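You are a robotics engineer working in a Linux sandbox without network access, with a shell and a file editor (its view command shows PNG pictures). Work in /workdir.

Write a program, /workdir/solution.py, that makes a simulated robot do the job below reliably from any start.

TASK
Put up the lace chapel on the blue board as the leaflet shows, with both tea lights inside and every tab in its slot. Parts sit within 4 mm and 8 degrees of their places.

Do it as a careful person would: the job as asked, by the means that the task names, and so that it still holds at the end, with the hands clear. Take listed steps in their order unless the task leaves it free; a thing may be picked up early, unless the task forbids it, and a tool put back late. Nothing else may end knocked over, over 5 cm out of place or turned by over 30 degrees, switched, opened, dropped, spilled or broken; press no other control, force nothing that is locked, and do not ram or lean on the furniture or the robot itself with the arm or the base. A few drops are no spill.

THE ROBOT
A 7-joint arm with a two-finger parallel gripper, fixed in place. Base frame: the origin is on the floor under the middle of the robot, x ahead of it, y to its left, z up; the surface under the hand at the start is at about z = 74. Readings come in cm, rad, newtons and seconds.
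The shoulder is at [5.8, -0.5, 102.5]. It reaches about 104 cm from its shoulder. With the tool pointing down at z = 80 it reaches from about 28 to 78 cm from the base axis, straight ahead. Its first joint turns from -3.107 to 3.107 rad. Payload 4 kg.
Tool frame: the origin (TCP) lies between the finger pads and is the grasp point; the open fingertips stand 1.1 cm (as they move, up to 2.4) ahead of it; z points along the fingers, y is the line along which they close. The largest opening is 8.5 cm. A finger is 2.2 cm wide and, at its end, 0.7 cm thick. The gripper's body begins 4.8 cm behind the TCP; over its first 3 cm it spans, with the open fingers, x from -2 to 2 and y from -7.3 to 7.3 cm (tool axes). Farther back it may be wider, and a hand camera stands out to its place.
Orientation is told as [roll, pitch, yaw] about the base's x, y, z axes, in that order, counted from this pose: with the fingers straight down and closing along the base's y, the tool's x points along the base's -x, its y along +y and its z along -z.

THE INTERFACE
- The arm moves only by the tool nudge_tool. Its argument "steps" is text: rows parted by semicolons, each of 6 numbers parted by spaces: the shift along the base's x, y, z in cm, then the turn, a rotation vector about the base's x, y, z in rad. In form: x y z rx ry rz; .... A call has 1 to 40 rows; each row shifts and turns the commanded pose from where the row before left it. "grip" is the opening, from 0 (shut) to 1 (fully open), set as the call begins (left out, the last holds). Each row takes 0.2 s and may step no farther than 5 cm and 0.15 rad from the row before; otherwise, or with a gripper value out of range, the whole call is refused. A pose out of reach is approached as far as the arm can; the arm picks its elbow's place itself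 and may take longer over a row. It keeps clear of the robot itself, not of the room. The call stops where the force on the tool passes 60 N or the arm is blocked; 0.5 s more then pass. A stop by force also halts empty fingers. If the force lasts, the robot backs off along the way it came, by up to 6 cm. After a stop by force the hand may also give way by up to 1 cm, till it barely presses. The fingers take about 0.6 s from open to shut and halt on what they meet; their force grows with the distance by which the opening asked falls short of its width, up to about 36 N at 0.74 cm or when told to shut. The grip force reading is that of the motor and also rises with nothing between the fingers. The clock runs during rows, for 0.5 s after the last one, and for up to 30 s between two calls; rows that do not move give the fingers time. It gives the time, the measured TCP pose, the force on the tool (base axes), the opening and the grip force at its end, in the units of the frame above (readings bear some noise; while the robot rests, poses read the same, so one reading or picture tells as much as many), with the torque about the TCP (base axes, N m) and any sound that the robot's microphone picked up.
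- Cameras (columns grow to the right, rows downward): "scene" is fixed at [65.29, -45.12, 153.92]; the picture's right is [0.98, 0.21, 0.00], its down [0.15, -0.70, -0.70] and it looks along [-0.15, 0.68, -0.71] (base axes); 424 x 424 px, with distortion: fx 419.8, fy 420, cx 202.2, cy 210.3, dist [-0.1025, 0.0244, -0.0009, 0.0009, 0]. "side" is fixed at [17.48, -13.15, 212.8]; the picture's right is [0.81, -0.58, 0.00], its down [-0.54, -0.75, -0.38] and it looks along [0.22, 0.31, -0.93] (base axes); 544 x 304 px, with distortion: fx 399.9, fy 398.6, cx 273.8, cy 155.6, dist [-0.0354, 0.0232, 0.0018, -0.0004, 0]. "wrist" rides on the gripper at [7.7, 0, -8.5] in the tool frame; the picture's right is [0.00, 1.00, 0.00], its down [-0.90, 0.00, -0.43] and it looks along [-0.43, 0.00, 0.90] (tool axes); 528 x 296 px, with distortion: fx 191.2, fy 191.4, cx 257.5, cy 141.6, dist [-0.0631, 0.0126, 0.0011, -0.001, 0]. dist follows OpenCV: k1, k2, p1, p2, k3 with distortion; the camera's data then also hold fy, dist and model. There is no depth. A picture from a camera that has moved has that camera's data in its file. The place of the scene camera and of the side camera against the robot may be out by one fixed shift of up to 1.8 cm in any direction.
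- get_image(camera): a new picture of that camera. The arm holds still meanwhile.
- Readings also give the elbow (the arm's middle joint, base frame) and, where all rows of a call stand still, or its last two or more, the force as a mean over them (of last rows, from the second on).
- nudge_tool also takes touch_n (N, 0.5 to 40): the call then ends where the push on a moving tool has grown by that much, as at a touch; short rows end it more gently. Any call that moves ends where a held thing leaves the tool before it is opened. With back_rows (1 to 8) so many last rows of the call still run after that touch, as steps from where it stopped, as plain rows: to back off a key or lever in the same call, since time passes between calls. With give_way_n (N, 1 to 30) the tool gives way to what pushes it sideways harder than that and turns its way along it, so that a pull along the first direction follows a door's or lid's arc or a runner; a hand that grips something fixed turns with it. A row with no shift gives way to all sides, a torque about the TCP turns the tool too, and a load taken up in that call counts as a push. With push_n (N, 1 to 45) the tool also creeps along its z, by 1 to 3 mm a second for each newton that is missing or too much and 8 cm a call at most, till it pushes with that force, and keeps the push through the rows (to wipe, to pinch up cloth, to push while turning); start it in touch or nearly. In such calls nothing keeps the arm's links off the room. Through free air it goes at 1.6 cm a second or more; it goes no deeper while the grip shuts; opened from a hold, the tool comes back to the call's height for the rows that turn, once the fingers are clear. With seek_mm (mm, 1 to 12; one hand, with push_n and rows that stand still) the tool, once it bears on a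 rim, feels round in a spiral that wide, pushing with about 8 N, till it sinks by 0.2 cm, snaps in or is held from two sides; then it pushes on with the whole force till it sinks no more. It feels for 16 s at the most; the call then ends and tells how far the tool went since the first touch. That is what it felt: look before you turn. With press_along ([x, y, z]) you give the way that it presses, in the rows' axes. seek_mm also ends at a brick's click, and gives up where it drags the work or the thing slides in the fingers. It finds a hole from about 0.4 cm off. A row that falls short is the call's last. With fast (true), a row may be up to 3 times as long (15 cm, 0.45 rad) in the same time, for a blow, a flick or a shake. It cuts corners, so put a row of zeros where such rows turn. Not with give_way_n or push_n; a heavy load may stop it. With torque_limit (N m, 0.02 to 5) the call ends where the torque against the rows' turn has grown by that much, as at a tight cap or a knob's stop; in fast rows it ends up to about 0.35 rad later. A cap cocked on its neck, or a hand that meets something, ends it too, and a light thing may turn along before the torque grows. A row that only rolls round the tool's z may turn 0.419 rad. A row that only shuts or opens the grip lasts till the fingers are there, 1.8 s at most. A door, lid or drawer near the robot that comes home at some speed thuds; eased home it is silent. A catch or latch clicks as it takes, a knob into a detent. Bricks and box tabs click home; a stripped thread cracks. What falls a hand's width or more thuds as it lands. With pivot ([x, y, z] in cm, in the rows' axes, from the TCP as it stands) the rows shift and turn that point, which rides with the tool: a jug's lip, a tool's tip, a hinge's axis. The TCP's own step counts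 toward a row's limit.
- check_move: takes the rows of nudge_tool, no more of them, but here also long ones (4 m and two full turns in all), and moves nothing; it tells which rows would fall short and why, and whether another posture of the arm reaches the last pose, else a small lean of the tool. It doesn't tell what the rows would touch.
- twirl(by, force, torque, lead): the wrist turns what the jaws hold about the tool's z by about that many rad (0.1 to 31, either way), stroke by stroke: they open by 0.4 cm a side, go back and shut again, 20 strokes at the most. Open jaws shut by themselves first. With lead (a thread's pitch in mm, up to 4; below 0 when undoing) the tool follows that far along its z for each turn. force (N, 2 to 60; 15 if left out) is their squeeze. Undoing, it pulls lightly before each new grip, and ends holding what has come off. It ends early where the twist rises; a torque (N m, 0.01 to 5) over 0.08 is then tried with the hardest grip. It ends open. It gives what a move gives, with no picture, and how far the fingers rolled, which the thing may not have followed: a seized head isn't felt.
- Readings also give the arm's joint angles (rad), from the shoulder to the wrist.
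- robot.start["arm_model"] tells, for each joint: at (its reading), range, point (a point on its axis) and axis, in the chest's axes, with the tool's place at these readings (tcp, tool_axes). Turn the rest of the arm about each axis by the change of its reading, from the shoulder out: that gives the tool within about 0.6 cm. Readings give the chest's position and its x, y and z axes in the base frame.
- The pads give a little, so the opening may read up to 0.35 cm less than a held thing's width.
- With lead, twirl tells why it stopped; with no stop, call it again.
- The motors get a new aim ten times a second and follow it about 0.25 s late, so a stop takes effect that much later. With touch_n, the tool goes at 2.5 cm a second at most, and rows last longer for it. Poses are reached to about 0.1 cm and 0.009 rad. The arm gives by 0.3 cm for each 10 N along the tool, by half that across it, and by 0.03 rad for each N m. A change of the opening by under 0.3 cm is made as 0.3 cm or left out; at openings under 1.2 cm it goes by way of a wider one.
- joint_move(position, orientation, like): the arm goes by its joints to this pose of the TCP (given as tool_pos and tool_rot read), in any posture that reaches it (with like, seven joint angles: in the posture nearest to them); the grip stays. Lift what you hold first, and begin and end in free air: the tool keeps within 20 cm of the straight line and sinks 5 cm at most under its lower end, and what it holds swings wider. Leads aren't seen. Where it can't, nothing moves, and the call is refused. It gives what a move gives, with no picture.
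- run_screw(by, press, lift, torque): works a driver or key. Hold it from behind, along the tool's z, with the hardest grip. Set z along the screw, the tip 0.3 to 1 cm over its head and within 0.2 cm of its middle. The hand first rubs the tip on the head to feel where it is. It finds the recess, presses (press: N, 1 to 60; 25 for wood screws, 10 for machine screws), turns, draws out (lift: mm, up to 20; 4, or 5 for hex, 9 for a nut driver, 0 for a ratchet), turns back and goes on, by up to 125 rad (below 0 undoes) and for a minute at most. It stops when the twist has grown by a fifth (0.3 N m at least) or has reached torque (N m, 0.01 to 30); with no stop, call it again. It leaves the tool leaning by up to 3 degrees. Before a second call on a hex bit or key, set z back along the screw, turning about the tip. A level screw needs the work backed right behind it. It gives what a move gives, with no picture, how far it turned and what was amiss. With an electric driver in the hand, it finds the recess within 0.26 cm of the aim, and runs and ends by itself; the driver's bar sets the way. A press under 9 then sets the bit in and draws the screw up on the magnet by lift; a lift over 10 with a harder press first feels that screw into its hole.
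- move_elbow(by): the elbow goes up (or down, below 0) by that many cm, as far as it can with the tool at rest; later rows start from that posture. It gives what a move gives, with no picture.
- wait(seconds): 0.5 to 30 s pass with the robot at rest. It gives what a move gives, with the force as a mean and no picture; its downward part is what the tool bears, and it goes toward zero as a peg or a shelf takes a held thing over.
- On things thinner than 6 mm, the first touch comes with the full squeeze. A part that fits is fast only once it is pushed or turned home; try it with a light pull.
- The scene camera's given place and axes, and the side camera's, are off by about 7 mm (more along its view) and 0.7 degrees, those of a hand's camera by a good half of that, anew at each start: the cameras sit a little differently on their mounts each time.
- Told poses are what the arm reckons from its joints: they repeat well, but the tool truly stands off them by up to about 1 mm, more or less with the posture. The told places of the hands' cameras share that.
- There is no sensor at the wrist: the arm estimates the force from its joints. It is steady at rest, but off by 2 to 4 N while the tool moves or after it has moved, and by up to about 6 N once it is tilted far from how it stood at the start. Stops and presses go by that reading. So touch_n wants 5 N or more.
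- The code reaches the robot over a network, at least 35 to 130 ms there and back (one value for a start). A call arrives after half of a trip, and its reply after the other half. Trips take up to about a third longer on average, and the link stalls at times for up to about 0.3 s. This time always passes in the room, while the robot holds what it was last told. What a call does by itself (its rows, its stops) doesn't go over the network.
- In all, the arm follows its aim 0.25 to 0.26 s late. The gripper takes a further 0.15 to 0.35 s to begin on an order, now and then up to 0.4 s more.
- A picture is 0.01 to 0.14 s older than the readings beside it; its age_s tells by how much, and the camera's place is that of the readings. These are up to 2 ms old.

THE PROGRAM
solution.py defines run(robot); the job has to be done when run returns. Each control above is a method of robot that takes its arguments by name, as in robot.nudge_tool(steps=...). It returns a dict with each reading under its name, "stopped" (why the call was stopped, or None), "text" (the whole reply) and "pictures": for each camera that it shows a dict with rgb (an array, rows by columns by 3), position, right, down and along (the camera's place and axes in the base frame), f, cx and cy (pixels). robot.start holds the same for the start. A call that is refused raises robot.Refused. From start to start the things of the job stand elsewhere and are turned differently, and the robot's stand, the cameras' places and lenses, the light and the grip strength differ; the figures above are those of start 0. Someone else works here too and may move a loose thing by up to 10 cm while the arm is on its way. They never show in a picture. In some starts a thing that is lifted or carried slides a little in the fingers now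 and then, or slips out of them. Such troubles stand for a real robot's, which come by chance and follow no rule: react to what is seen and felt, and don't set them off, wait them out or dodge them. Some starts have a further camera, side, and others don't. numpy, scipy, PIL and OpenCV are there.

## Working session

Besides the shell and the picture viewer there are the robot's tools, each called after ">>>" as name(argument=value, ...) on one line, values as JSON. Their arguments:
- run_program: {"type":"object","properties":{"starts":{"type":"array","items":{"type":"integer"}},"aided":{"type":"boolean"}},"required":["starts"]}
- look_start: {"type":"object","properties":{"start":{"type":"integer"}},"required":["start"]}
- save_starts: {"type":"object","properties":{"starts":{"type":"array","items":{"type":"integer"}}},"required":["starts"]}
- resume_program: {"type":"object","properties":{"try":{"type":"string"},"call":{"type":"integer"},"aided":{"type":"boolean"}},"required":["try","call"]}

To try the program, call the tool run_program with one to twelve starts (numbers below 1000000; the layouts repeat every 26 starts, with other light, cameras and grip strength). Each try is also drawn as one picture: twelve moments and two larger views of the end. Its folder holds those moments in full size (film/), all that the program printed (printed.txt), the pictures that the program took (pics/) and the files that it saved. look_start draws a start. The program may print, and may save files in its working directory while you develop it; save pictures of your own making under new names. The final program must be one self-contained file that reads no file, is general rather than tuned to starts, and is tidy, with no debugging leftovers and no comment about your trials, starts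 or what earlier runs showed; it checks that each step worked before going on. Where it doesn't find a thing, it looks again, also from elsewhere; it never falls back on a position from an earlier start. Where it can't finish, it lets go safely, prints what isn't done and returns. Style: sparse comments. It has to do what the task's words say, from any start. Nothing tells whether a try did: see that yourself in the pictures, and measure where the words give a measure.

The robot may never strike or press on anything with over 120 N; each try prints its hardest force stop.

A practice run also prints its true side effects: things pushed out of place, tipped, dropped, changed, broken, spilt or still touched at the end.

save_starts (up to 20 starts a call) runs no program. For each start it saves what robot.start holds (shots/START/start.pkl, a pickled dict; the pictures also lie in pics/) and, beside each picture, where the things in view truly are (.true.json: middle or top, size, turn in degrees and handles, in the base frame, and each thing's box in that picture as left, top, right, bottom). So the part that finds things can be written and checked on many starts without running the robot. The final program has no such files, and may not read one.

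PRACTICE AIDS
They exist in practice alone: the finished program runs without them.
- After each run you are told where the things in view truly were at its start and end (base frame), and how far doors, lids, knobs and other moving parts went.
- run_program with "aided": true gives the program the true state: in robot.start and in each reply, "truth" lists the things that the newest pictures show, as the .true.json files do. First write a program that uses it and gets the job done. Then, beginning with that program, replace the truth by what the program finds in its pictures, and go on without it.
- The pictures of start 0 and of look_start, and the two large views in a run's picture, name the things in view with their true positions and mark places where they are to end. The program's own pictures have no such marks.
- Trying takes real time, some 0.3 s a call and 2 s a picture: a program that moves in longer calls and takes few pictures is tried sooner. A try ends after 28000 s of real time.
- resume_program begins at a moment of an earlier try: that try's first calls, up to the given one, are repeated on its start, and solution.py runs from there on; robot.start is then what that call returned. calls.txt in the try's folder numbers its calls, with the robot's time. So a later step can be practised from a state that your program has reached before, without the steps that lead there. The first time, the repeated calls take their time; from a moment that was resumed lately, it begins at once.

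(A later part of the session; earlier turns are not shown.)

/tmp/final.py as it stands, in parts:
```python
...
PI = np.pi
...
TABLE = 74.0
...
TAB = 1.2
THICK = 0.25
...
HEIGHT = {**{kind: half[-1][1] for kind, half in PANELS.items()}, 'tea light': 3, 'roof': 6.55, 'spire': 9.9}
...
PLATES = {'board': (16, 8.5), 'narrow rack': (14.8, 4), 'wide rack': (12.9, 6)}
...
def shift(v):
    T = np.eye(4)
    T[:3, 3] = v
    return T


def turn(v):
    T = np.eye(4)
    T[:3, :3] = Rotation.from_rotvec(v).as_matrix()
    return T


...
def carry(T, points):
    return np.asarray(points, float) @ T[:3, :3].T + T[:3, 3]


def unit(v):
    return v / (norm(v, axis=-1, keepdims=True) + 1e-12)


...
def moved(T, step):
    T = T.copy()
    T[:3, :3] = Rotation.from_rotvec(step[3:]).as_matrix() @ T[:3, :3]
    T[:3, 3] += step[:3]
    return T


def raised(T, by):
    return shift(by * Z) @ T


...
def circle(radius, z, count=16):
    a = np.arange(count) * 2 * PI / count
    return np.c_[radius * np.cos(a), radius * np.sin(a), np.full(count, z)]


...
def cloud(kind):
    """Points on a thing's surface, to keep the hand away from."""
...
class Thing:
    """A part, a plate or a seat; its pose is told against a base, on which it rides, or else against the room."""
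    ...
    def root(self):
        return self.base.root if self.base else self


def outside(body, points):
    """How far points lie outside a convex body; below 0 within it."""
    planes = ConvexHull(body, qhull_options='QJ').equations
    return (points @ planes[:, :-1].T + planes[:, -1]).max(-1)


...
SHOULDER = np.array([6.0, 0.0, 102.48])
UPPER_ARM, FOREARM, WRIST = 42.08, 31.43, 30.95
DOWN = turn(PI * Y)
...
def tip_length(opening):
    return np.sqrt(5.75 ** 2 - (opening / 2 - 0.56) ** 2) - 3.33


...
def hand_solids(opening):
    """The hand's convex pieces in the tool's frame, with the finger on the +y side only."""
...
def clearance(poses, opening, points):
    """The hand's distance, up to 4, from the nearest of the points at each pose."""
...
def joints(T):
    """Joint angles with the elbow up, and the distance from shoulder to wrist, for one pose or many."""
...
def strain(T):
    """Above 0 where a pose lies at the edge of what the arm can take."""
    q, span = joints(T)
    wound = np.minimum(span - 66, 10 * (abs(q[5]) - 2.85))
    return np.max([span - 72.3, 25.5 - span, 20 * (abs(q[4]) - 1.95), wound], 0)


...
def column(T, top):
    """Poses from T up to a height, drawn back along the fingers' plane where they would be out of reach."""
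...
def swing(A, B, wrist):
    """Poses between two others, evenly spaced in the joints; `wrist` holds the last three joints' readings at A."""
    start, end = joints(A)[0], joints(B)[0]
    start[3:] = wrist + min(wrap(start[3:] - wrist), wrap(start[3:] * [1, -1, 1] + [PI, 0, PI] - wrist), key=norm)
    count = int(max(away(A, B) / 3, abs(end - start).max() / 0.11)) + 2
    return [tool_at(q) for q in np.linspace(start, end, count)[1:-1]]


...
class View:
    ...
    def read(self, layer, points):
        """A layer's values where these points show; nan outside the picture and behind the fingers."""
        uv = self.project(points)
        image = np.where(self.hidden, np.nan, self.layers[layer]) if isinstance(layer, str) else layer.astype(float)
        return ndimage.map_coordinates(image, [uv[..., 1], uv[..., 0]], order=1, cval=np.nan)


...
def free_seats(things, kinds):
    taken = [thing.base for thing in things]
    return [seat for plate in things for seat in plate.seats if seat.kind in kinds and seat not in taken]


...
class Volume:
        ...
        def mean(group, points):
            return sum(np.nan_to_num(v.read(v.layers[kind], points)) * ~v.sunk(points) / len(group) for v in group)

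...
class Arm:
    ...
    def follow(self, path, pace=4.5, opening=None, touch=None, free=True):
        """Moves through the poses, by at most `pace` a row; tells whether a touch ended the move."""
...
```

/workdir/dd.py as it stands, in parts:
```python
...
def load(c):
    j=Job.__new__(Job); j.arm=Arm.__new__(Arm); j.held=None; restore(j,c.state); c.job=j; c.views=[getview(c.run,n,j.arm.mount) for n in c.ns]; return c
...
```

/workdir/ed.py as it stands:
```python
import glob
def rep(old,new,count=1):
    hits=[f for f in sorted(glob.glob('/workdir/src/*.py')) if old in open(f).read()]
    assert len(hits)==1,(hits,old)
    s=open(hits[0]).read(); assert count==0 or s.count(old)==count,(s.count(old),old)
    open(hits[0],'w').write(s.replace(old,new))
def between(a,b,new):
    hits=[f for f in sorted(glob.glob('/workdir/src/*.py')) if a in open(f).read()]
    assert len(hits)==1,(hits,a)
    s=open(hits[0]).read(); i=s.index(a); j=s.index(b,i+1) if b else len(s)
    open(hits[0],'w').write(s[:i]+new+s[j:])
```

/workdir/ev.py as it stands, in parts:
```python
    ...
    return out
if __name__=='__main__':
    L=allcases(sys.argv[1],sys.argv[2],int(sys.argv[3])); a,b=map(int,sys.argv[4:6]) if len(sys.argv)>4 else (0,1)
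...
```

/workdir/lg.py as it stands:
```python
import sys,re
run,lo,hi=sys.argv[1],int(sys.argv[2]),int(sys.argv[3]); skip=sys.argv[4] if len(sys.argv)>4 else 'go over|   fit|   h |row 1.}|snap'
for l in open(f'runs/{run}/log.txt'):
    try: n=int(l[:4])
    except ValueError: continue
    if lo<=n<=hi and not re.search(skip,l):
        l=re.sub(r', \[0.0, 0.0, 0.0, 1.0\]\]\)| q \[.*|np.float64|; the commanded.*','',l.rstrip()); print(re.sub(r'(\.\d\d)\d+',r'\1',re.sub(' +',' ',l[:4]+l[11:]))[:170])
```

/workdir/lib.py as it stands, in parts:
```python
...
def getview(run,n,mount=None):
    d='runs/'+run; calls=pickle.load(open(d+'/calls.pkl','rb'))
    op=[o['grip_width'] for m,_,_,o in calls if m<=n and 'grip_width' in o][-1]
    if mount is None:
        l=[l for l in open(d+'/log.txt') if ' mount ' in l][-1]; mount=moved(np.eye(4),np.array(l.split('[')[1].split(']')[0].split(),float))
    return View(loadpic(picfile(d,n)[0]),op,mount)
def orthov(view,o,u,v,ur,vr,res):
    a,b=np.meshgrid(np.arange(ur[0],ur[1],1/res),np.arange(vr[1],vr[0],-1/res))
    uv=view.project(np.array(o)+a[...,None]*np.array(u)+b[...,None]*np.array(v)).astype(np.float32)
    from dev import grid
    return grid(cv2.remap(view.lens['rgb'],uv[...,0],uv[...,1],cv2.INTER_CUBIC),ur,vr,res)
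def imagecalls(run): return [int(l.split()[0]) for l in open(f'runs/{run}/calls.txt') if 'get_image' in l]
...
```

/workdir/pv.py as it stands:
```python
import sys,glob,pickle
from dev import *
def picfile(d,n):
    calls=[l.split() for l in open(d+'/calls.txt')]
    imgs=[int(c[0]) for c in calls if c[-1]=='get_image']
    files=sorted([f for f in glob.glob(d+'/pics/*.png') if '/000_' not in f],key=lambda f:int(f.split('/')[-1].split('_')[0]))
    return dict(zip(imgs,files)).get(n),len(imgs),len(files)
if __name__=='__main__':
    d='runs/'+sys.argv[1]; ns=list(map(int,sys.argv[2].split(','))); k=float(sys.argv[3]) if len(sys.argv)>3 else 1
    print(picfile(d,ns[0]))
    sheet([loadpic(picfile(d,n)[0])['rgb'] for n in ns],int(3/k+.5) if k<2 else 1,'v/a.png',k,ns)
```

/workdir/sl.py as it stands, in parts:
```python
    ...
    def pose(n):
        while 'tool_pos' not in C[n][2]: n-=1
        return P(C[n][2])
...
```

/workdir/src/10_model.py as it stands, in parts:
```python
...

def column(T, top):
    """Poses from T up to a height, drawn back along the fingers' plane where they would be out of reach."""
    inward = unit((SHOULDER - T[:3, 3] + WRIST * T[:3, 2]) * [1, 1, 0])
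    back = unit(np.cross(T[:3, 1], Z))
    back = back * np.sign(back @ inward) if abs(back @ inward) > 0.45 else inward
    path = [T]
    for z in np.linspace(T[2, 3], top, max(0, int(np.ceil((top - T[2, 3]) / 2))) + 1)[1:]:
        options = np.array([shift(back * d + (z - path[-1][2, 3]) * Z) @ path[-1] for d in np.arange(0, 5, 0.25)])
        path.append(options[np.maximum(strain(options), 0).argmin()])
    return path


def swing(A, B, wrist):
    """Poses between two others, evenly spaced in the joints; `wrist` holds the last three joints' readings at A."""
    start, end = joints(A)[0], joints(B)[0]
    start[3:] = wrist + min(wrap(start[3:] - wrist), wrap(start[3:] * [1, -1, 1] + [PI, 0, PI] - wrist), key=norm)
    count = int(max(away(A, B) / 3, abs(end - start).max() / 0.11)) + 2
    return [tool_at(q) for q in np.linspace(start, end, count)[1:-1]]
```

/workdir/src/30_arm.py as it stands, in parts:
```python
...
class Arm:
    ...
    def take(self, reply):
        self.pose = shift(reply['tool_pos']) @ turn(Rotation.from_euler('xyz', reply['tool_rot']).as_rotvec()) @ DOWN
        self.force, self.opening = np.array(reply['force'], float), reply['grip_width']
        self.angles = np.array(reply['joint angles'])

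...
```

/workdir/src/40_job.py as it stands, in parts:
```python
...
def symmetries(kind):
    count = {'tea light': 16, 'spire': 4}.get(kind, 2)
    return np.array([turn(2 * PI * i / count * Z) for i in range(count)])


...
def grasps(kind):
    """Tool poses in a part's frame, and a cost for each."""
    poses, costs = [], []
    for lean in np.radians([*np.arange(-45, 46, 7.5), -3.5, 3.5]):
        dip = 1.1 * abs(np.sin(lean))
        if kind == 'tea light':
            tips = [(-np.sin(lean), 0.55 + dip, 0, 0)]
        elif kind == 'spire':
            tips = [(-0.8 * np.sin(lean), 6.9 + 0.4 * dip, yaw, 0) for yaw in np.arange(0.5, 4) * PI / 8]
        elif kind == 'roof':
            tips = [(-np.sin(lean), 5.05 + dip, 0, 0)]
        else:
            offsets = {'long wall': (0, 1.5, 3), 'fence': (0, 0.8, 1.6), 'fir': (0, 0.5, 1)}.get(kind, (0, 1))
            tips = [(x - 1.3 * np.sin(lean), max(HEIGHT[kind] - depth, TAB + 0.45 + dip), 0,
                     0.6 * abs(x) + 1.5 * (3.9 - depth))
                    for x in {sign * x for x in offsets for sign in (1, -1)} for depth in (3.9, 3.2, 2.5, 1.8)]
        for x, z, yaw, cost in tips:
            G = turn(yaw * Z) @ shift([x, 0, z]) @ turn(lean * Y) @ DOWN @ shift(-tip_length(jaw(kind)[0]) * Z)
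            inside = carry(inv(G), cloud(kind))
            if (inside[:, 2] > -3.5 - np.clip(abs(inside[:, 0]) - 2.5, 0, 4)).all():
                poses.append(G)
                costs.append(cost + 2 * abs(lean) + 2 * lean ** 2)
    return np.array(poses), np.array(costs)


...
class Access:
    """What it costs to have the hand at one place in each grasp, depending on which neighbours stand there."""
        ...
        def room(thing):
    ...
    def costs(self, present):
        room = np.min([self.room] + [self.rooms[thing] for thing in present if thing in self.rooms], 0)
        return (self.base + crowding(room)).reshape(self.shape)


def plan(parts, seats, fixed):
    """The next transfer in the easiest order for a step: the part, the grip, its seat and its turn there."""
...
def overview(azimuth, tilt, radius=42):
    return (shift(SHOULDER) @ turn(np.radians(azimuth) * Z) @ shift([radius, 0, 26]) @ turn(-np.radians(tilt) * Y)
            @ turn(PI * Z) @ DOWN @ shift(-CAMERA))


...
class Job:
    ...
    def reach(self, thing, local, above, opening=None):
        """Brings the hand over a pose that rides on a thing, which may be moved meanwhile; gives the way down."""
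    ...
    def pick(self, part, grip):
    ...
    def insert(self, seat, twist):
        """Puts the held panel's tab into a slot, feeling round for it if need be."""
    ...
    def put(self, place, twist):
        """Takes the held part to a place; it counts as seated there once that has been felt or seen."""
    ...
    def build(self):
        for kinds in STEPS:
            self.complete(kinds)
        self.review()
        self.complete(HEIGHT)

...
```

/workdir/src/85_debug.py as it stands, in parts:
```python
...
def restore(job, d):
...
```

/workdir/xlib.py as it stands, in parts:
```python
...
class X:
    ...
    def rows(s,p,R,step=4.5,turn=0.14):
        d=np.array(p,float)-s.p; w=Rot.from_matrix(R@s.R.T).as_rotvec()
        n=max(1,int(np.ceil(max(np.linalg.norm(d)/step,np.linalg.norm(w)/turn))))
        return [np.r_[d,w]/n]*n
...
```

```bash
cd /workdir; cat > dry.py <<'EOF'
from lib import *
import os
class Fake:
    class Refused(Exception): pass
    def __init__(s,T): s.T=T; s.w=1.3; s.log=[]; s.job=None; s.start=s.reply(); s.minw=0
    def reply(s):
        return dict(tool_pos=s.T[:3,3].copy(),tool_rot=Rotation.from_matrix((s.T@DOWN)[:3,:3]).as_euler('xyz'),force=[0,0,0],grip_width=s.w,stopped=None,text='',**{'joint angles':np.insert(joints(s.T)[0],2,0)})
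    def nudge_tool(s,steps,grip=None,touch_n=None):
        if grip is not None: s.w=max(grip*8.5,s.minw)
        path=[]
        for r in steps.split(';'):
            r=np.array(r.split(),float); k=max(1,int(norm(r[:3])/0.8)+1)
            for _ in range(k): s.T=moved(s.T,r/k); path.append(s.T)
        s.check(np.array(path)); return s.reply()
    def check(s,path):
        j=s.job; f=sys._getframe(3); who=f.f_code.co_name+'<'+f.f_back.f_code.co_name
        s.note('strain',-strain(path).max()+1,who,None,path[strain(path).argmax()])
        for t in j.things:
            if t is s.part or t.kind in PLATES: continue
            pts=carry(t.pose,cloud(t.kind))
            if norm(path[:,:2,3]-pts[:,:2].mean(0),axis=1).min()>40: continue
            c=clearance(path,1.3 if s.w<1.4 else 3.2 if s.w<3.3 else 5.2,pts); s.note('hand',c.min(),who,t,path[c.argmin()])
            if j.held:
                Ts=path@j.hold; free=np.array([min(norm((T[:3,3]-U[:3,3])[:2]) for U in s.ends)>0.1 or T[2,2]<0.9998 for T in Ts])
                if free.any():
                    d=KDTree(pts).query(np.array([carry(T,cloud(j.held.kind)) for T in Ts[free]]),distance_upper_bound=2)[0].min(1); s.note('held',d.min(),who,t,path[free][d.argmin()])
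    def note(s,what,v,who,t,T):
        if v<LIM: s.log.append((round(float(v),2),what,s.part and s.part.kind,s.tag,t and t.kind,t and t.root.kind[:6],who,round(T[2,3],1)))
LIM=0.45
def layouts():
    L={}
    for f in sorted(glob.glob('runs/*/states.pkl')):
        try: st=pickle.load(open(f,'rb'))
        except Exception: continue
        d=st[min(st)]
        if len(d['things'])>=23 and not any(b and d['things'][b[0]][0]=='board' for k,l,b in d['things']) and not any(d.get('astray',[])): L[int(f.split('start')[1].split('/')[0])%26]=d
    return L
def dry(d,change=None):
    r=Fake(overview(0,30)); j=Job(r); r.job=j; restore(j,d); j.arm.aim=r.T; r.part=r.tag=None
    if change: change(j)
    j.arm.look=lambda: None; j.sight=lambda *a,**k: True
    def tr(parts,limit):
        seats=[s for s in free_seats(j.things,{p.kind for p in parts}) if s.base is j.board]
        part,grip,seat,tw=plan(parts,seats,[t for t in j.things if t not in parts])
        r.part,r.tag,r.minw,r.ends=part,'%.0f,%.0f'%tuple(seat.local[:2,3]),grip.width,[part.pose,seat.pose]
        if grip.cost>12: r.log.append((0,'cost %.0f'%grip.cost,part.kind,r.tag,0,0))
        j.pick(part,grip); j.put(seat,tw); return True
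    j.transfer=tr; j.build(); r.part=None; j.arm.follow(column(j.arm.aim,TABLE+34))
    best={}
    for e in sorted(r.log,key=lambda e:-e[0]): best[e[1:6]]=e
    return sorted(best.values(),key=lambda e:e[0])
def vary(seed):
    def f(j):
        if not seed: return
        g=np.random.default_rng(seed); c=j.board.pose[:3,3]; M=shift(unit(c*[1,1,0])*g.uniform(-3,3))
        for t in j.things:
            if not t.base: t.local=M@t.local
        j.board.local=j.board.local@turn((PI*(seed%2)+g.uniform(-.1,.1))*Z)
    return f
if __name__=='__main__':
    L=layouts()
    for seed in eval(sys.argv[2]):
        for k in eval(sys.argv[1]):
            if k not in L: print(k,'missing'); continue
            t=time.time(); out=dry(L[k],vary(seed and seed+100*k)); print(k,seed,'%.0fs'%(time.time()-t),flush=True)
            for e in out: print('    ',*e,flush=True)
EOF
(OMP_NUM_THREADS=1 timeout 560 python3 dry.py 'range(0,13)' '[0]' > /tmp/d1.txt 2>&1 &  OMP_NUM_THREADS=1 timeout 560 python3 dry.py 'range(13,26)' '[0]' > /tmp/d2.txt 2>&1; wait); cat /tmp/d1.txt /tmp/d2.txt | head -120
```

```text
0 0 11s
     -0.2 hand fir -13,4 spire board let_go<put 82.4
     0.02 held fir -13,4 spire board descend<insert 94.8
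     0.05 held fir -13,4 tall wall board descend<insert 94.8
     0.28 hand fence -6,-6 roof board let_go<put 78.3
     0.4 hand long wall 4,-1 tea light board let_go<put 79.8
     0.4 hand tall wall -4,3 gable board let_go<put 85.6
     0.4 hand fence 6,-6 roof board let_go<put 78.1
1 0 12s
     -0.4 hand long wall 4,6 tea light board let_go<put 79.2
     0.28 hand fence -6,-6 roof board let_go<put 78.3
     0.4 hand tall wall -4,3 gable board let_go<put 85.6
     0.4 hand fence 6,-6 roof board let_go<put 78.1
2 0 11s
     -0.2 hand fir -13,4 spire board let_go<put 82.4
     0 cost 15 fir -13,4 0 0
     0.09 held fir -13,4 tall wall board descend<insert 90.1
     0.1 held fir -13,4 spire board descend<insert 94.8
     0.28 hand fence -6,-6 roof board let_go<put 78.3
     0.28 hand fir 13,-0 spire board go_over<reach 98.1
     0.4 hand long wall 4,6 tea light board let_go<put 79.8
     0.4 hand tall wall -4,3 gable board let_go<put 85.6
     0.4 hand fence 6,-6 roof board let_go<put 78.1
     0.41 strain fir -13,4 None None insert<put 88.2
3 0 11s
     -0.4 hand long wall 4,6 tea light board let_go<put 79.2
     0.28 hand fence -6,-6 roof board let_go<put 78.3
     0.4 hand tall wall -4,3 gable board let_go<put 85.6
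     0.4 hand fence 6,-6 roof board let_go<put 78.1
4 0 10s
     -0.4 hand long wall 4,-1 tea light board let_go<put 79.2
     0.28 hand fence -6,-6 roof board let_go<put 78.3
     0.4 hand tall wall -4,3 gable board let_go<put 85.6
     0.4 hand fence 6,-6 roof board let_go<put 78.1
     0.4 hand tea light -7,3 long wall wide r go_over<reach 80.8
5 0 11s
     -0.4 hand long wall 4,6 tea light board let_go<put 79.2
     0.28 hand fence -6,-6 roof board let_go<put 78.3
     0.4 hand tall wall -4,3 gable board let_go<put 85.6
     0.4 hand fence 6,-6 roof board let_go<put 78.1
6 0 11s
     -0.4 hand long wall 4,-1 tea light board let_go<put 79.2
     0.28 hand fence -6,-6 roof board let_go<put 78.3
     0.28 hand tea light -7,3 long wall wide r go_over<reach 81.2
     0.4 hand tall wall -4,3 gable board let_go<put 85.6
     0.4 hand fence 6,-6 roof board let_go<put 78.1
     0.4 hand tea light 4,3 long wall wide r go_over<reach 80.6
7 0 12s
     -0.4 hand long wall 4,6 tea light board let_go<put 79.2
     0.28 hand fence -6,-6 roof board let_go<put 78.3
     0.4 hand tall wall -4,3 gable board let_go<put 85.6
     0.4 hand fence 6,-6 roof board let_go<put 78.1
8 0 11s
     -0.4 hand long wall 4,6 tea light board let_go<put 79.2
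     0.28 hand fence -6,-6 roof board let_go<put 78.3
     0.4 hand tall wall -4,3 gable board let_go<put 85.6
     0.4 hand fence 6,-6 roof board let_go<put 78.1
     0.45 hand tea light -7,3 long wall wide r go_over<reach 81.5
9 0 11s
     -0.4 hand long wall 4,-1 tea light board let_go<put 79.2
     0.28 hand fence -6,-6 roof board let_go<put 78.3
     0.4 hand tall wall -4,3 gable board let_go<put 85.6
     0.4 hand fence 6,-6 roof board let_go<put 78.1
10 0 10s
     0.2 hand long wall 4,6 tea light board let_go<put 79.8
     0.28 hand fence -6,-6 roof board let_go<put 78.3
     0.4 hand long wall 4,-1 gable board let_go<put 79.2
     0.4 hand tall wall -4,3 gable board let_go<put 85.6
     0.4 hand fence 6,-6 roof board let_go<put 78.1
11 0 12s
     0.28 hand fence -6,-6 roof board let_go<put 78.3
     0.4 hand long wall 4,6 tea light board let_go<put 79.8
     0.4 hand tall wall -4,3 gable board let_go<put 85.6
     0.4 hand fence 6,-6 roof board let_go<put 78.1
     0.45 hand tea light -7,3 fir wide r go_over<reach 81.4
12 0 12s
     0.28 hand fence -6,-6 roof board let_go<put 78.3
     0.4 hand long wall 4,6 tea light board let_go<put 79.8
     0.4 hand tall wall -4,3 gable board let_go<put 85.6
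     0.4 hand fence 6,-6 roof board let_go<put 78.1
13 0 13s
     -0.4 hand long wall 4,-1 tea light board let_go<put 79.2
     0.28 hand fence -6,-6 roof board let_go<put 78.3
     0.4 hand tall wall -4,3 gable board let_go<put 85.6
     0.4 hand fence 6,-6 roof board let_go<put 78.1
     0.45 hand tea light -7,3 gable wide r go_over<reach 82.2
14 0 11s
     0.28 hand fence -6,-6 roof board let_go<put 78.3
     0.4 hand long wall 4,6 tea light board let_go<put 79.8
     0.4 hand tall wall -4,3 gable board let_go<put 85.6
     0.4 hand fence 6,-6 roof board let_go<put 78.1
     0.45 hand tea light 4,3 fir wide r go_over<reach 82.1
15 0 12s
     -0.4 hand long wall 4,6 tea light board let_go<put 79.2
     0.28 hand fence -6,-6 roof board let_go<put 78.3
     0.4 hand tall wall -4,3 gable board let_go<put 85.6
     0.4 hand fence 6,-6 roof board let_go<put 78.1
     0.45 hand tea light 4,3 long wall wide r go_over<reach 80.8
     0.45 hand tea light -7,3 fir wide r go_over<reach 81.4
16 0 10s
     -0.4 hand long wall 4,-1 tea light board let_go<put 79.2
     0.28 hand fence -6,-6 roof board let_go<put 78.3
     0.4 hand tall wall -4,3 gable board let_go<put 85.6
     0.4 hand fence 6,-6 roof board let_go<put 78.1
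     0.45 hand tea light -7,3 fir wide r go_over<reach 82.3
17 0 11s
     0.28 hand fence -6,-6 roof board let_go<put 78.3
     0.28 hand tea light -7,3 gable wide r go_over<reach 85.3
     0.4 hand long wall 4,6 tea light board let_go<put 79.8
     0.4 hand tall wall -4,3 gable board let_go<put 85.6
     0.4 hand fence 6,-6 roof board let_go<put 78.1
18 0 11s
     0.2 hand long wall 4,6 tea light board let_go<put 79.8
     0.4 hand tall wall -4,3 gable board let_go<put 85.6
     0.4 hand fence 6,-6 roof board let_go<put 78.1
     0.45 hand fence -6,-6 roof board let_go<put 78.5
19 0 11s
     0.35 hand tea light -7,3 fir wide r go_over<reach 80.6
     0.4 hand long wall 4,6 tea light board let_go<put 79.8
     0.4 hand tall wall -4,3 gable board let_go<put 85.6
```

```bash
cd /workdir; python3 - <<'EOF'
s=open('dry.py').read()
s=s.replace("s.T=moved(s.T,r/k); path.append(s.T)","s.A=moved(s.A,r/k); s.T=s.clamp(s.A); path.append(s.T)")
s=s.replace("s.T=T; s.w","s.T=s.A=T; s.w")
s=s.replace("    def check(s,path):","""    def clamp(s,A):
        if not s.job.held: return A
        d=(A@s.job.hold)[:3,3]-s.ends[1][:3,3]
        return raised(A,-d[2]) if norm(d[:2])<0.2 and d[2]<0 else A
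    def check(s,path):""")
s=s.replace("3.2 if s.w<3.3 else 5.2","3.2 if s.w<3.3 else 3.55 if s.w<4 else 5.2").replace("LIM=0.45","LIM=0.39")
open('dry.py','w').write(s)
from ed import *
between('def column(T, top):','def swing(','''def column(T, top):
    """Poses from T straight up to a height, leaning back in the fingers' plane where they would be out of reach."""
    inward = unit((SHOULDER - T[:3, 3] + WRIST * T[:3, 2]) * [1, 1, 0])
    back = unit(np.cross(T[:3, 1], Z))
    back = back * np.sign(back @ inward) if abs(back @ inward) > 0.45 else inward
    path = [T]
    for z in np.linspace(T[2, 3], top, max(0, int(np.ceil((top - T[2, 3]) / 2))) + 1)[1:]:
        rise = (z - path[-1][2, 3]) * Z
        options = np.array([moved(path[-1], np.r_[rise, lean * np.cross(Z, back)]) for lean in np.arange(20) * 0.008])
        path.append(options[np.maximum(strain(options), 0).argmin()])
    return path


''')
rep('''            tips = [(x - 1.3 * np.sin(lean), max(HEIGHT[kind] - depth, TAB + 0.45 + dip), 0,
                     0.6 * abs(x) + 1.5 * (3.9 - depth))
                    for x in {sign * x for x in offsets for sign in (1, -1)} for depth in (3.9, 3.2, 2.5, 1.8)]
''','''            depths = {min(depth, HEIGHT[kind] - TAB - 0.45 - dip) for depth in (3.9, 3.2, 2.5, 1.8)}
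            tips = [(x - 0.46 * depth * np.sin(lean), HEIGHT[kind] - depth, 0,
                     0.6 * abs(x) + 1.5 * (max(depths) - depth))
                    for x in {sign * x for x in offsets for sign in (1, -1)} for depth in depths]
''')
EOF
cat > d2.sh <<'EOF'
OMP_NUM_THREADS=1 timeout 570 python3 dry.py 'range(0,13)' "$1" > /tmp/d1.txt 2>&1 &  OMP_NUM_THREADS=1 timeout 570 python3 dry.py 'range(13,26)' "$1" > /tmp/d2.txt 2>&1; wait
cat /tmp/d1.txt /tmp/d2.txt | grep -v "0.28 hand fence -6,-6 roof" | awk '/^[0-9]/{h=$1" "$2;next}{print h,$0}'
EOF
sh d2.sh '[0,1]'
```

```text
2 0      0 cost 15 fir -13,4 0 0
2 0      0.2 hand fir -13,4 spire board let_go<put 87.0
11 1      -1.13 hand fir -13,4 spire board let_go<put 85.4
11 1      0 cost 18 tall wall -7,6 0 0
11 1      0 cost 100 fir -13,4 0 0
11 1      0.32 held tall wall -4,3 tall wall board descend<insert 97.4
25 0      -0.72 hand fir -13,4 spire board let_go<put 84.4
25 0      0 cost 80 fir -13,4 0 0
25 0      0.2 hand fir -13,4 tall wall board let_go<put 84.4
14 1      0 cost 17 fir -13,4 0 0
14 1      0.2 hand fir -13,4 spire board let_go<put 83.0
18 1      0 cost 12 tall wall -7,6 0 0
19 1      0 cost 18 fence -12,-6 0 0
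19 1      0.2 hand fence -12,-6 spire board let_go<put 79.4
```

```bash
cd /workdir; grep -h "== fir.*-13.4" runs/0[12]*_start{25,103,129}/log.txt | cut -c1-140; cat > /tmp/a.py <<'EOF'
import sys; sys.path.insert(0,'/workdir')
from dry import *
L=layouts()
for k,seed in [(k,0) for k in range(26)]+[(11,1),(14,1)]:
    r=Fake(overview(0,30)); j=Job(r); restore(j,L[k]); vary(seed and seed+100*k)(j)
    th=[t for t in j.things if t.kind not in HEIGHT]+[Thing(s.kind,np.eye(4),s) for s in j.board.seats[:16]]
    seat=j.board.seats[16]; A=Access(seat,th,[]); c=(A.costs(frozenset())+grasps('fir')[1]).ravel(); Ps=A.poses.reshape(-1,4,4)
    v=carry(inv(seat.pose),SHOULDER)
    if c.min()<6: continue
    print(k,seed,'dist %.1f robot at %.0f deg'%(norm(v[:2]),np.degrees(np.arctan2(v[1],v[0]))))
    for i in np.argsort(c)[:2].tolist()+[np.argmin(np.where(A.room>0.3,c,1e9))]:
        G=inv(seat.pose)@Ps[i]; print('   cost %.1f room %.2f span %.1f %.1f %.1f'%(c[i],A.room[i],*[joints(raised(Ps[i],h))[1] for h in (0,2,5)]),G[:3,3].round(1),G[:3,2].round(2),G[:3,0].round(1),'q6 %.2f'%joints(Ps[i])[0][5])
EOF
python3 /tmp/a.py
```

```text
 504  675.7 == fir [ 67.28  -6.16 136.17] to [-13.4   4.5   0. ] grasp [-1.1  0.   8.4] lean 8 cost 88.1
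 725 1156.0 == fir [ 67.2   -6.27 136.38] to [-13.4   4.5   0. ] grasp [-1.1  0.   8.4] lean 8 cost 88.0
2 0 dist 69.1 robot at -41 deg
   cost 14.5 room 0.40 span 71.9 72.2 72.8 [-0.6  0.   8.4] [ 0.06  0.   -1.  ] [-1.   0.  -0.1] q6 0.69
   cost 16.4 room 0.20 span 70.8 71.1 71.8 [-1.  -0.   8.4] [ 0.  0. -1.] [-1. -0. -0.] q6 0.71
   cost 14.5 room 0.40 span 71.9 72.2 72.8 [-0.6  0.   8.4] [ 0.06  0.   -1.  ] [-1.   0.  -0.1] q6 0.69
25 0 dist 72.5 robot at -30 deg
   cost 80.0 room -0.72 span 69.1 69.5 70.2 [ 1.2 -0.   9.8] [-0.13  0.   -0.99] [ 1.  -0.  -0.1] q6 -2.57
   cost 86.2 room -0.85 span 69.4 69.7 70.3 [ 0.6 -0.   8.4] [-0.13  0.   -0.99] [ 1.  -0.  -0.1] q6 -2.57
   cost 517.9 room -1.00 span 92.8 92.8 93.0 [-0.7  0.   7.7] [ 0.71  0.   -0.71] [-0.7 -0.  -0.7] q6 0.53
11 1 dist 77.2 robot at -26 deg
   cost 100.1 room -1.00 span 71.5 71.8 72.4 [-0.8  0.   8.3] [-0.26  0.   -0.97] [ 1.  -0.  -0.3] q6 -2.61
   cost 102.8 room -1.00 span 71.6 71.9 72.5 [-0.7  0.   9. ] [-0.26  0.   -0.97] [ 1.  -0.  -0.3] q6 -2.62
   cost 624.5 room -1.00 span 98.0 98.1 98.2 [-0.7  0.   7.7] [ 0.71 -0.   -0.71] [-0.7  0.  -0.7] q6 0.48
14 1 dist 69.2 robot at -38 deg
   cost 16.5 room 0.20 span 71.0 71.3 71.9 [-1.   0.   8.4] [ 0.  0. -1.] [-1. -0. -0.] q6 0.66
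   cost 17.6 room 0.20 span 71.1 71.4 72.1 [-1.   0.   9.1] [ 0.  0. -1.] [-1. -0. -0.] q6 0.66
   cost 18.8 room 0.40 span 72.1 72.4 73.0 [-0.6  0.   8.4] [ 0.06  0.   -1.  ] [-1.  -0.  -0.1] q6 0.64grep: runs/0[12]*_start25/log.txt: No such file or directory
```

```bash
cd /workdir; python3 lg.py 022_start103 504 540 | cut -c1-140; rm -f v/a.png; python3 - <<'EOF'
import cv2,numpy as np
a=cv2.imread('/workdir/runs/022_start103/film.png'); print(a.shape)
cv2.imwrite('/workdir/v/a.png',np.vstack([cv2.resize(a[400:600,640:],None,fx=2,fy=2,interpolation=cv2.INTER_CUBIC),a[600:]]))
EOF
```

```text
 504 CHECK fence [0. 0. 0.] [0. 0. 0.]
 504 plan cost 88.9
 504 == fir [ 67.28 -6.16 136.17] to [-13.4 4.5 0. ] grasp [-1.1 0. 8.4] lean 8 cost 88.1
 507 sight wide rack n 146 support 72.0 share 1.00 [75.13 2.07 46.24] moved [-0.03 0.03 0.07]
 509 sight wide rack n 135 support 63.0 share 1.00 [75.15 2.08 46.2 ] moved [ 0.02 -0.01 -0.04]
 512 gripped 0.24 [ 0.06 0.00 -0.05 0. 0.00 -0.00] [ 0.1 -1.2 2.2]
 515 sight board n 54 support 3.0 share 0.80 [ 60. 23.21 -124.68] moved [-0.03 -0.01 0.08]
 517 sight board n 0 support 0.0 share 1.00 [ 60. 23.21 -124.68] moved [ 0. -0. 0.]
 517 others [([60.0, 23.21, -124.68], [0.0, 0.0, 1.0])]
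 529 TRY fir 0 0 left 0.02
 532 CHECK fir [0. 0. 0.] [0. 0. 0.]
 532 plan cost 0.8
 532 == fir [ 69.89 -3.41 136.2 ] to [13.4 5.5 0. ] grasp [-0. 0. 7.7] lean 0 cost 0.6
 534 sight wide rack n 165 support 81.0 share 1.00 [75.14 2.06 46.2 ] moved [-0.02 -0. -0.01]
 536 sight wide rack n 147 support 66.0 share 1.00 [75.17 2.06 46.22] moved [ 0.02 -0.02 0.02]
 539 gripped 0.24 [-0.02 0.01 -0.03 0. -0. 0.00] [-0.3 -0.6 1.6]
(1000, 1280, 3)
```

View /workdir/v/a.png

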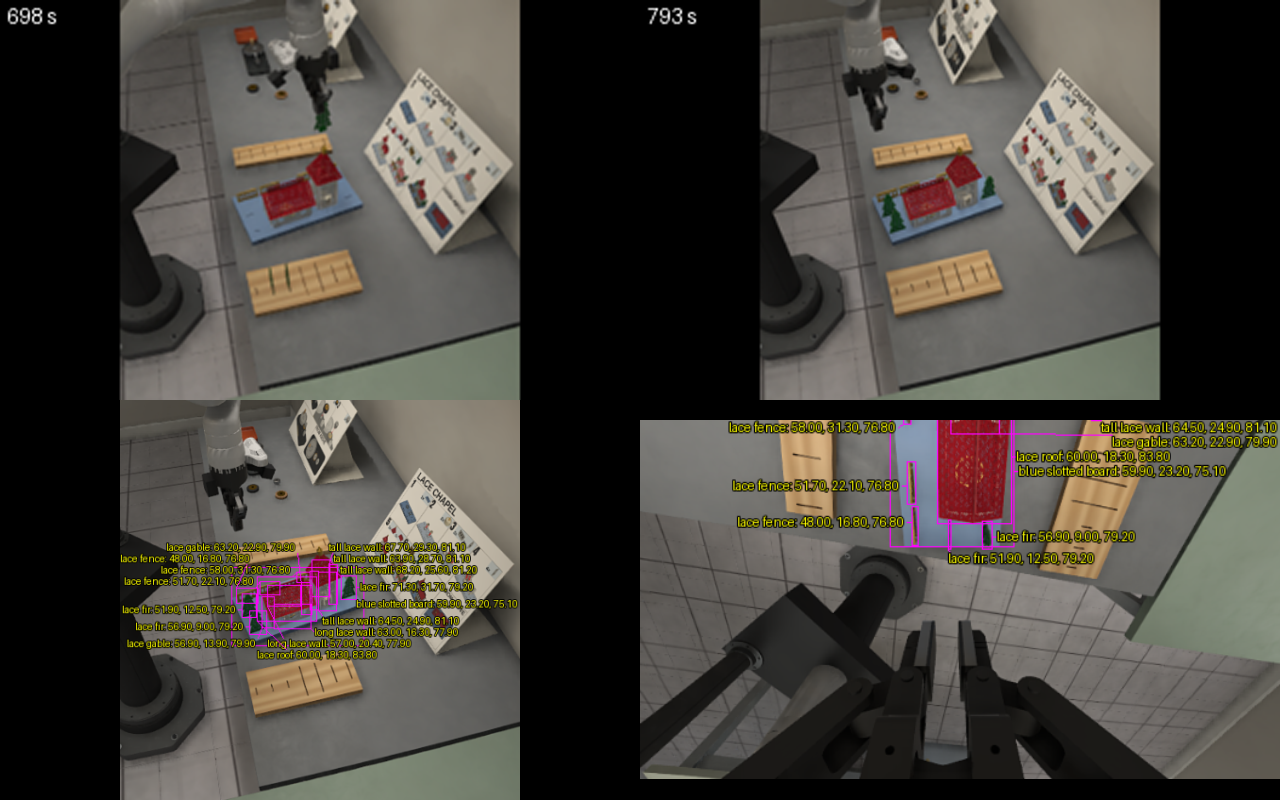

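```bash
cd /workdir; for d in runs/032_*; do echo $d $(grep "CHECK spire" $d/log.txt | cut -c25-) '|' $(grep "CHECK roof" $d/log.txt | cut -c24-42); done; cat > /tmp/a.py <<'EOF'
import sys; sys.path.insert(0,'/workdir')
from dry import *
L=layouts()
knob=np.concatenate([circle(0.78,z) for z in np.arange(6.9,9.95,.3)])
for k,seed in [(25,0),(11,1),(2,0)]:
    r=Fake(overview(0,30)); j=Job(r); restore(j,L[k]); vary(seed and seed+100*k)(j)
    seat=j.board.seats[16]; sp=j.board.seats[10].pose; body=cloud('spire'); body=body[body[:,2]<6.9]
    pts=carry(sp,np.r_[body,knob]); rows=[]
    for lean,x,depth,S in product(np.radians(np.arange(-20,21,2)),np.arange(-1.5,1.6,.25),(1.2,1.8,2.5,3.2),symmetries('fir')):
        T=seat.pose@shift([x-.46*depth*np.sin(lean),0,9.2-depth])@turn(lean*Y)@S@DOWN@shift(-tip_length(THICK)*Z)
        s=joints(raised(T,1.7))[1]
        if s<72.8:
            p=carry(inv(T),pts); p[:,1]=abs(p[:,1]); o=[outside(b,p).min() for b in hand_solids(1.3)]
            rows.append((round(min(o),2),int(np.argmin(o)),round(np.degrees(lean)),x,depth,round(S[0,0]),round(s,1)))
    print(k)
    for depth in (1.2,1.8,2.5,3.2):
        for lim in (1.01,1.6): print('  ',max(r for r in rows if r[4]==depth and abs(r[3])<lim),end='')
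        print()
EOF
python3 /tmp/a.py | sed 's/np.float64//g'
```

```text
runs/032_start300 [0.27 0.05 0. ] [0. 0. 0.4] [0.07 0.06 0. ] [ 0. 0. -0.2] | [-0.12 0.08 0. ] [-0.12 0.04 0. ]
runs/032_start303 [0.1 0.06 0. ] [0. 0. 0.1] [0.02 0.1 0. ] [0. 0. 0.2] | [-0.04 0.07 0. ] [0.06 0.1 0. ] [
runs/032_start323 [-0.06 0.1 0. ] [0. 0. 0.2] [0.04 0.06 0. ] [ 0. 0. -0.1] | [-0.09 0.1 0. ] [-0.04 0.05 0. ]
runs/032_start324 [ 0.09 -0.08 0. ] [0. 0. 1.2] [-0.02 0.02 0. ] [0. 0. 0.1] | [-0.03 0.04 0. ] [0.1 0.09 0. ] [
runs/032_start326 [ 0.02 -0.02 0. ] [0. 0. 0.3] [-0.02 -0.02 0. ] [ 0. 0. -0.6] | [-0.08 0.02 0. ] [-0.11 -0.06 0. ]
runs/032_start330 [0.09 0.07 0. ] [ 0. 0. -0.] [-0.06 0.14 0. ] [ 0. 0. -0.3] | [-0.18 0.09 0. ] [-0.05 0.12 0. ]
runs/032_start347 [ 0.03 -0.03 0. ] [0. 0. 2.5] [-0.01 0.11 0. ] [0. 0. 0.2] | [0.07 0.06 0. ] [0 [0.03 0. 0. ] [0
runs/032_start357 [ 0.11 -0.01 0. ] [0. 0. 0.7] [-0.04 -0.03 0. ] [ 0. 0. -0.3] | [-0.19 0.01 0. ] [-0.07 -0.03 0. ]
runs/032_start366 [ 0.08 -0.03 0. ] [0. 0. 0.3] [-0.02 0.01 0.1 ] [1. 0.3 0.1] | [0.12 0.08 0. ] [0 [0.07 0.08 0. ] [
runs/032_start375 [0.04 0.09 0. ] [0. 0. 0.8] [0. 0.12 0. ] [0. 0. 0.7] | [0.02 0.09 0. ] [ [0.01 0.06 0. ] [
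runs/032_start389 [ 0.12 -0.1 0. ] [0. 0. 0.2] [0.09 0.04 0. ] [0. 0. 0.4] | [0.15 0.04 0. ] [ [-0.05 0.12 0. ]
runs/032_start392 [ 0.05 -0.09 0. ] [0. 0. 0.7] [-0.29 0.01 0.65] [-30.5 -23.4 -11.7] [0.01 0.02 0.07] [-1.9 -1.7 -0. ] | [0.02 0.06 0. ] [0 [-0.01 0.08 0. ]
25
   ((-0.36), 7, 8, (0.75), 1.2, -1, (69.5))   ((-0.21), 7, 4, (1.5), 1.2, -1, (70.8))
   ((-0.54), 4, 8, (1.0), 1.8, -1, (69.2))   ((-0.51), 7, 6, (1.25), 1.8, -1, (70.0))
   ((-0.58), 6, 4, (-1.0), 2.5, 1, (72.7))   ((-0.51), 6, 6, (-1.5), 2.5, 1, (72.2))
   ((-0.55), 6, 4, (-1.0), 3.2, 1, (72.6))   ((-0.49), 6, 6, (-1.5), 3.2, 1, (72.1))
11
   ((-0.5), 7, 12, (0.0), 1.2, -1, (72.6))   ((-0.5), 7, 12, (0.0), 1.2, -1, (72.6))
   ((-0.66), 7, 12, (0.0), 1.8, -1, (72.5))   ((-0.66), 7, 12, (0.0), 1.8, -1, (72.5))
   ((-0.63), 7, 12, (0.0), 2.5, -1, (72.5))   ((-0.63), 7, 12, (0.0), 2.5, -1, (72.5))
   ((-0.73), 7, 12, (0.0), 3.2, -1, (72.4))   ((-0.73), 7, 12, (0.0), 3.2, -1, (72.4))
2
   ((0.66), 6, -2, (-1.0), 1.2, 1, (72.3))   ((1.15), 6, -2, (-1.5), 1.2, 1, (72.7))
   ((0.66), 6, -2, (-1.0), 1.8, 1, (72.2))   ((1.16), 6, -2, (-1.5), 1.8, 1, (72.6))
   ((0.77), 6, -4, (-0.75), 2.5, 1, (72.7))   ((1.15), 6, -2, (-1.5), 2.5, 1, (72.4))
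   ((0.67), 6, -4, (-1.0), 3.2, 1, (72.7))   ((0.79), 6, -2, (-1.5), 3.2, 1, (72.3))
```

```bash
cd /workdir; grep -A22 "== fir.*-13.4" runs/032_start389/log.txt | cut -c1-130; ls runs/032_start389/film;  rm -f v/a.png; python3 - <<'EOF'
from lib import *
run='032_start389'; st=pickle.load(open(f'runs/{run}/states.pkl','rb')); j=Job.__new__(Job); j.arm=Arm.__new__(Arm); restore(j,st[max(st)])
sp=[t for t in j.things if t.kind=='spire'][0].pose; ims=[]
n0=int([l for l in open(f'runs/{run}/log.txt') if '== fir' in l and '-13.4' in l][0][:4])
ic=imagecalls(run)
for n in [n for n in ic if n>n0][2:4]+ic[-4:-1]:
    v=getview(run,n); u=unit(np.cross(sp[:3,3]-v.pose[:3,3],Z)); ims.append(orthov(v,sp[:3,3],u,Z,(-3,3),(3,12),44))
cv2.imwrite('v/a.png',np.hstack(ims)[...,::-1])
EOF
```

```text
 522  693.1 == fir [ 67.27  -6.31 136.76] to [-13.4   4.5   0. ] grasp [-1.1  0.   8.4] lean 8 cost 84.8
 522  693.1 go over z 92.0 room 3.6 strain -3.5
 524  699.5 sight wide rack n 147 support 72.0 share 1.00 [75.05  2.1  46.79] moved [0.05 0.08 0.02]
 526  700.7 sight wide rack n 133 support 62.0 share 1.00 [74.99  2.01 46.75] moved [-0.1  -0.01 -0.04]
 529  705.7 gripped 0.26 [-0.051  0.024 -0.023 -0.006 -0.    -0.002] [-0.1 -0.3 -2.9] q [-0.014  1.038  0.365  0.897 -0.382  1.37 
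 530  707.3 go over z 110.0 room 3.6 strain -0.0
 532  715.7 !! {'out of reach, approached as far as the arm can': 'row 1'}
 533  715.7 sight board n 50 support 1.0 share 0.50 [  59.8    23.22 -124.52] moved [ 0.    0.11 -0.2 ]
 533  715.7    others [([59.62, 22.94, -124.58], [47.0, 2.0, 0.75]), ([59.61, 22.92, -124.6], [47.0, 2.0, 0.75]), ([58.72, 21.61, 
 535  718.9 sight board n 1 support 0.0 share 1.00 [  59.8    23.22 -124.52] moved [ 0. -0.  0.]
 535  718.9    others [([59.79, 23.23, -124.51], [1.0, 0.0, 1.0])]
 538  723.5    h 1.42 lag -0.05 push 0.0 err [-0.01  0.02]
 539  724.3    h 1.22 lag -0.04 push -1.0 err [0.01 0.04]
 540  725.0    h 1.02 lag -0.04 push -0.9 err [ 0.   -0.01]
 541  725.8    h 0.82 lag -0.04 push -0.4 err [ 0.02 -0.03]
 542  726.5    h 0.62 lag -0.05 push 0.1 err [-0.   -0.02]
 543  727.3    h 0.42 lag -0.06 push 0.9 err [-0.01 -0.01]
 544  728.0    h 0.22 lag 0.02 push 0.2 err [-0.   -0.04]
 545  728.8    h 0.02 lag 0.00 push -0.8 err [-0.02 -0.01]
 546  729.5    h -0.18 lag 0.20 push 1.0 err [-0.02 -0.01]
 547  730.3    h -0.38 lag 0.40 push 4.6 err [-0.01 -0.01]
 547  730.3 TRY fir 0 0 left 0.02
 550  734.6 CHECK fir [0. 0. 0.] [ 0.  0. -0.]
00_0s.png
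01_42s.png
02_74s.png
03_112s.png
04_147s.png
05_207s.png
06_258s.png
07_359s.png
08_444s.png
09_611s.png
10_716s.png
11_825s.png
```

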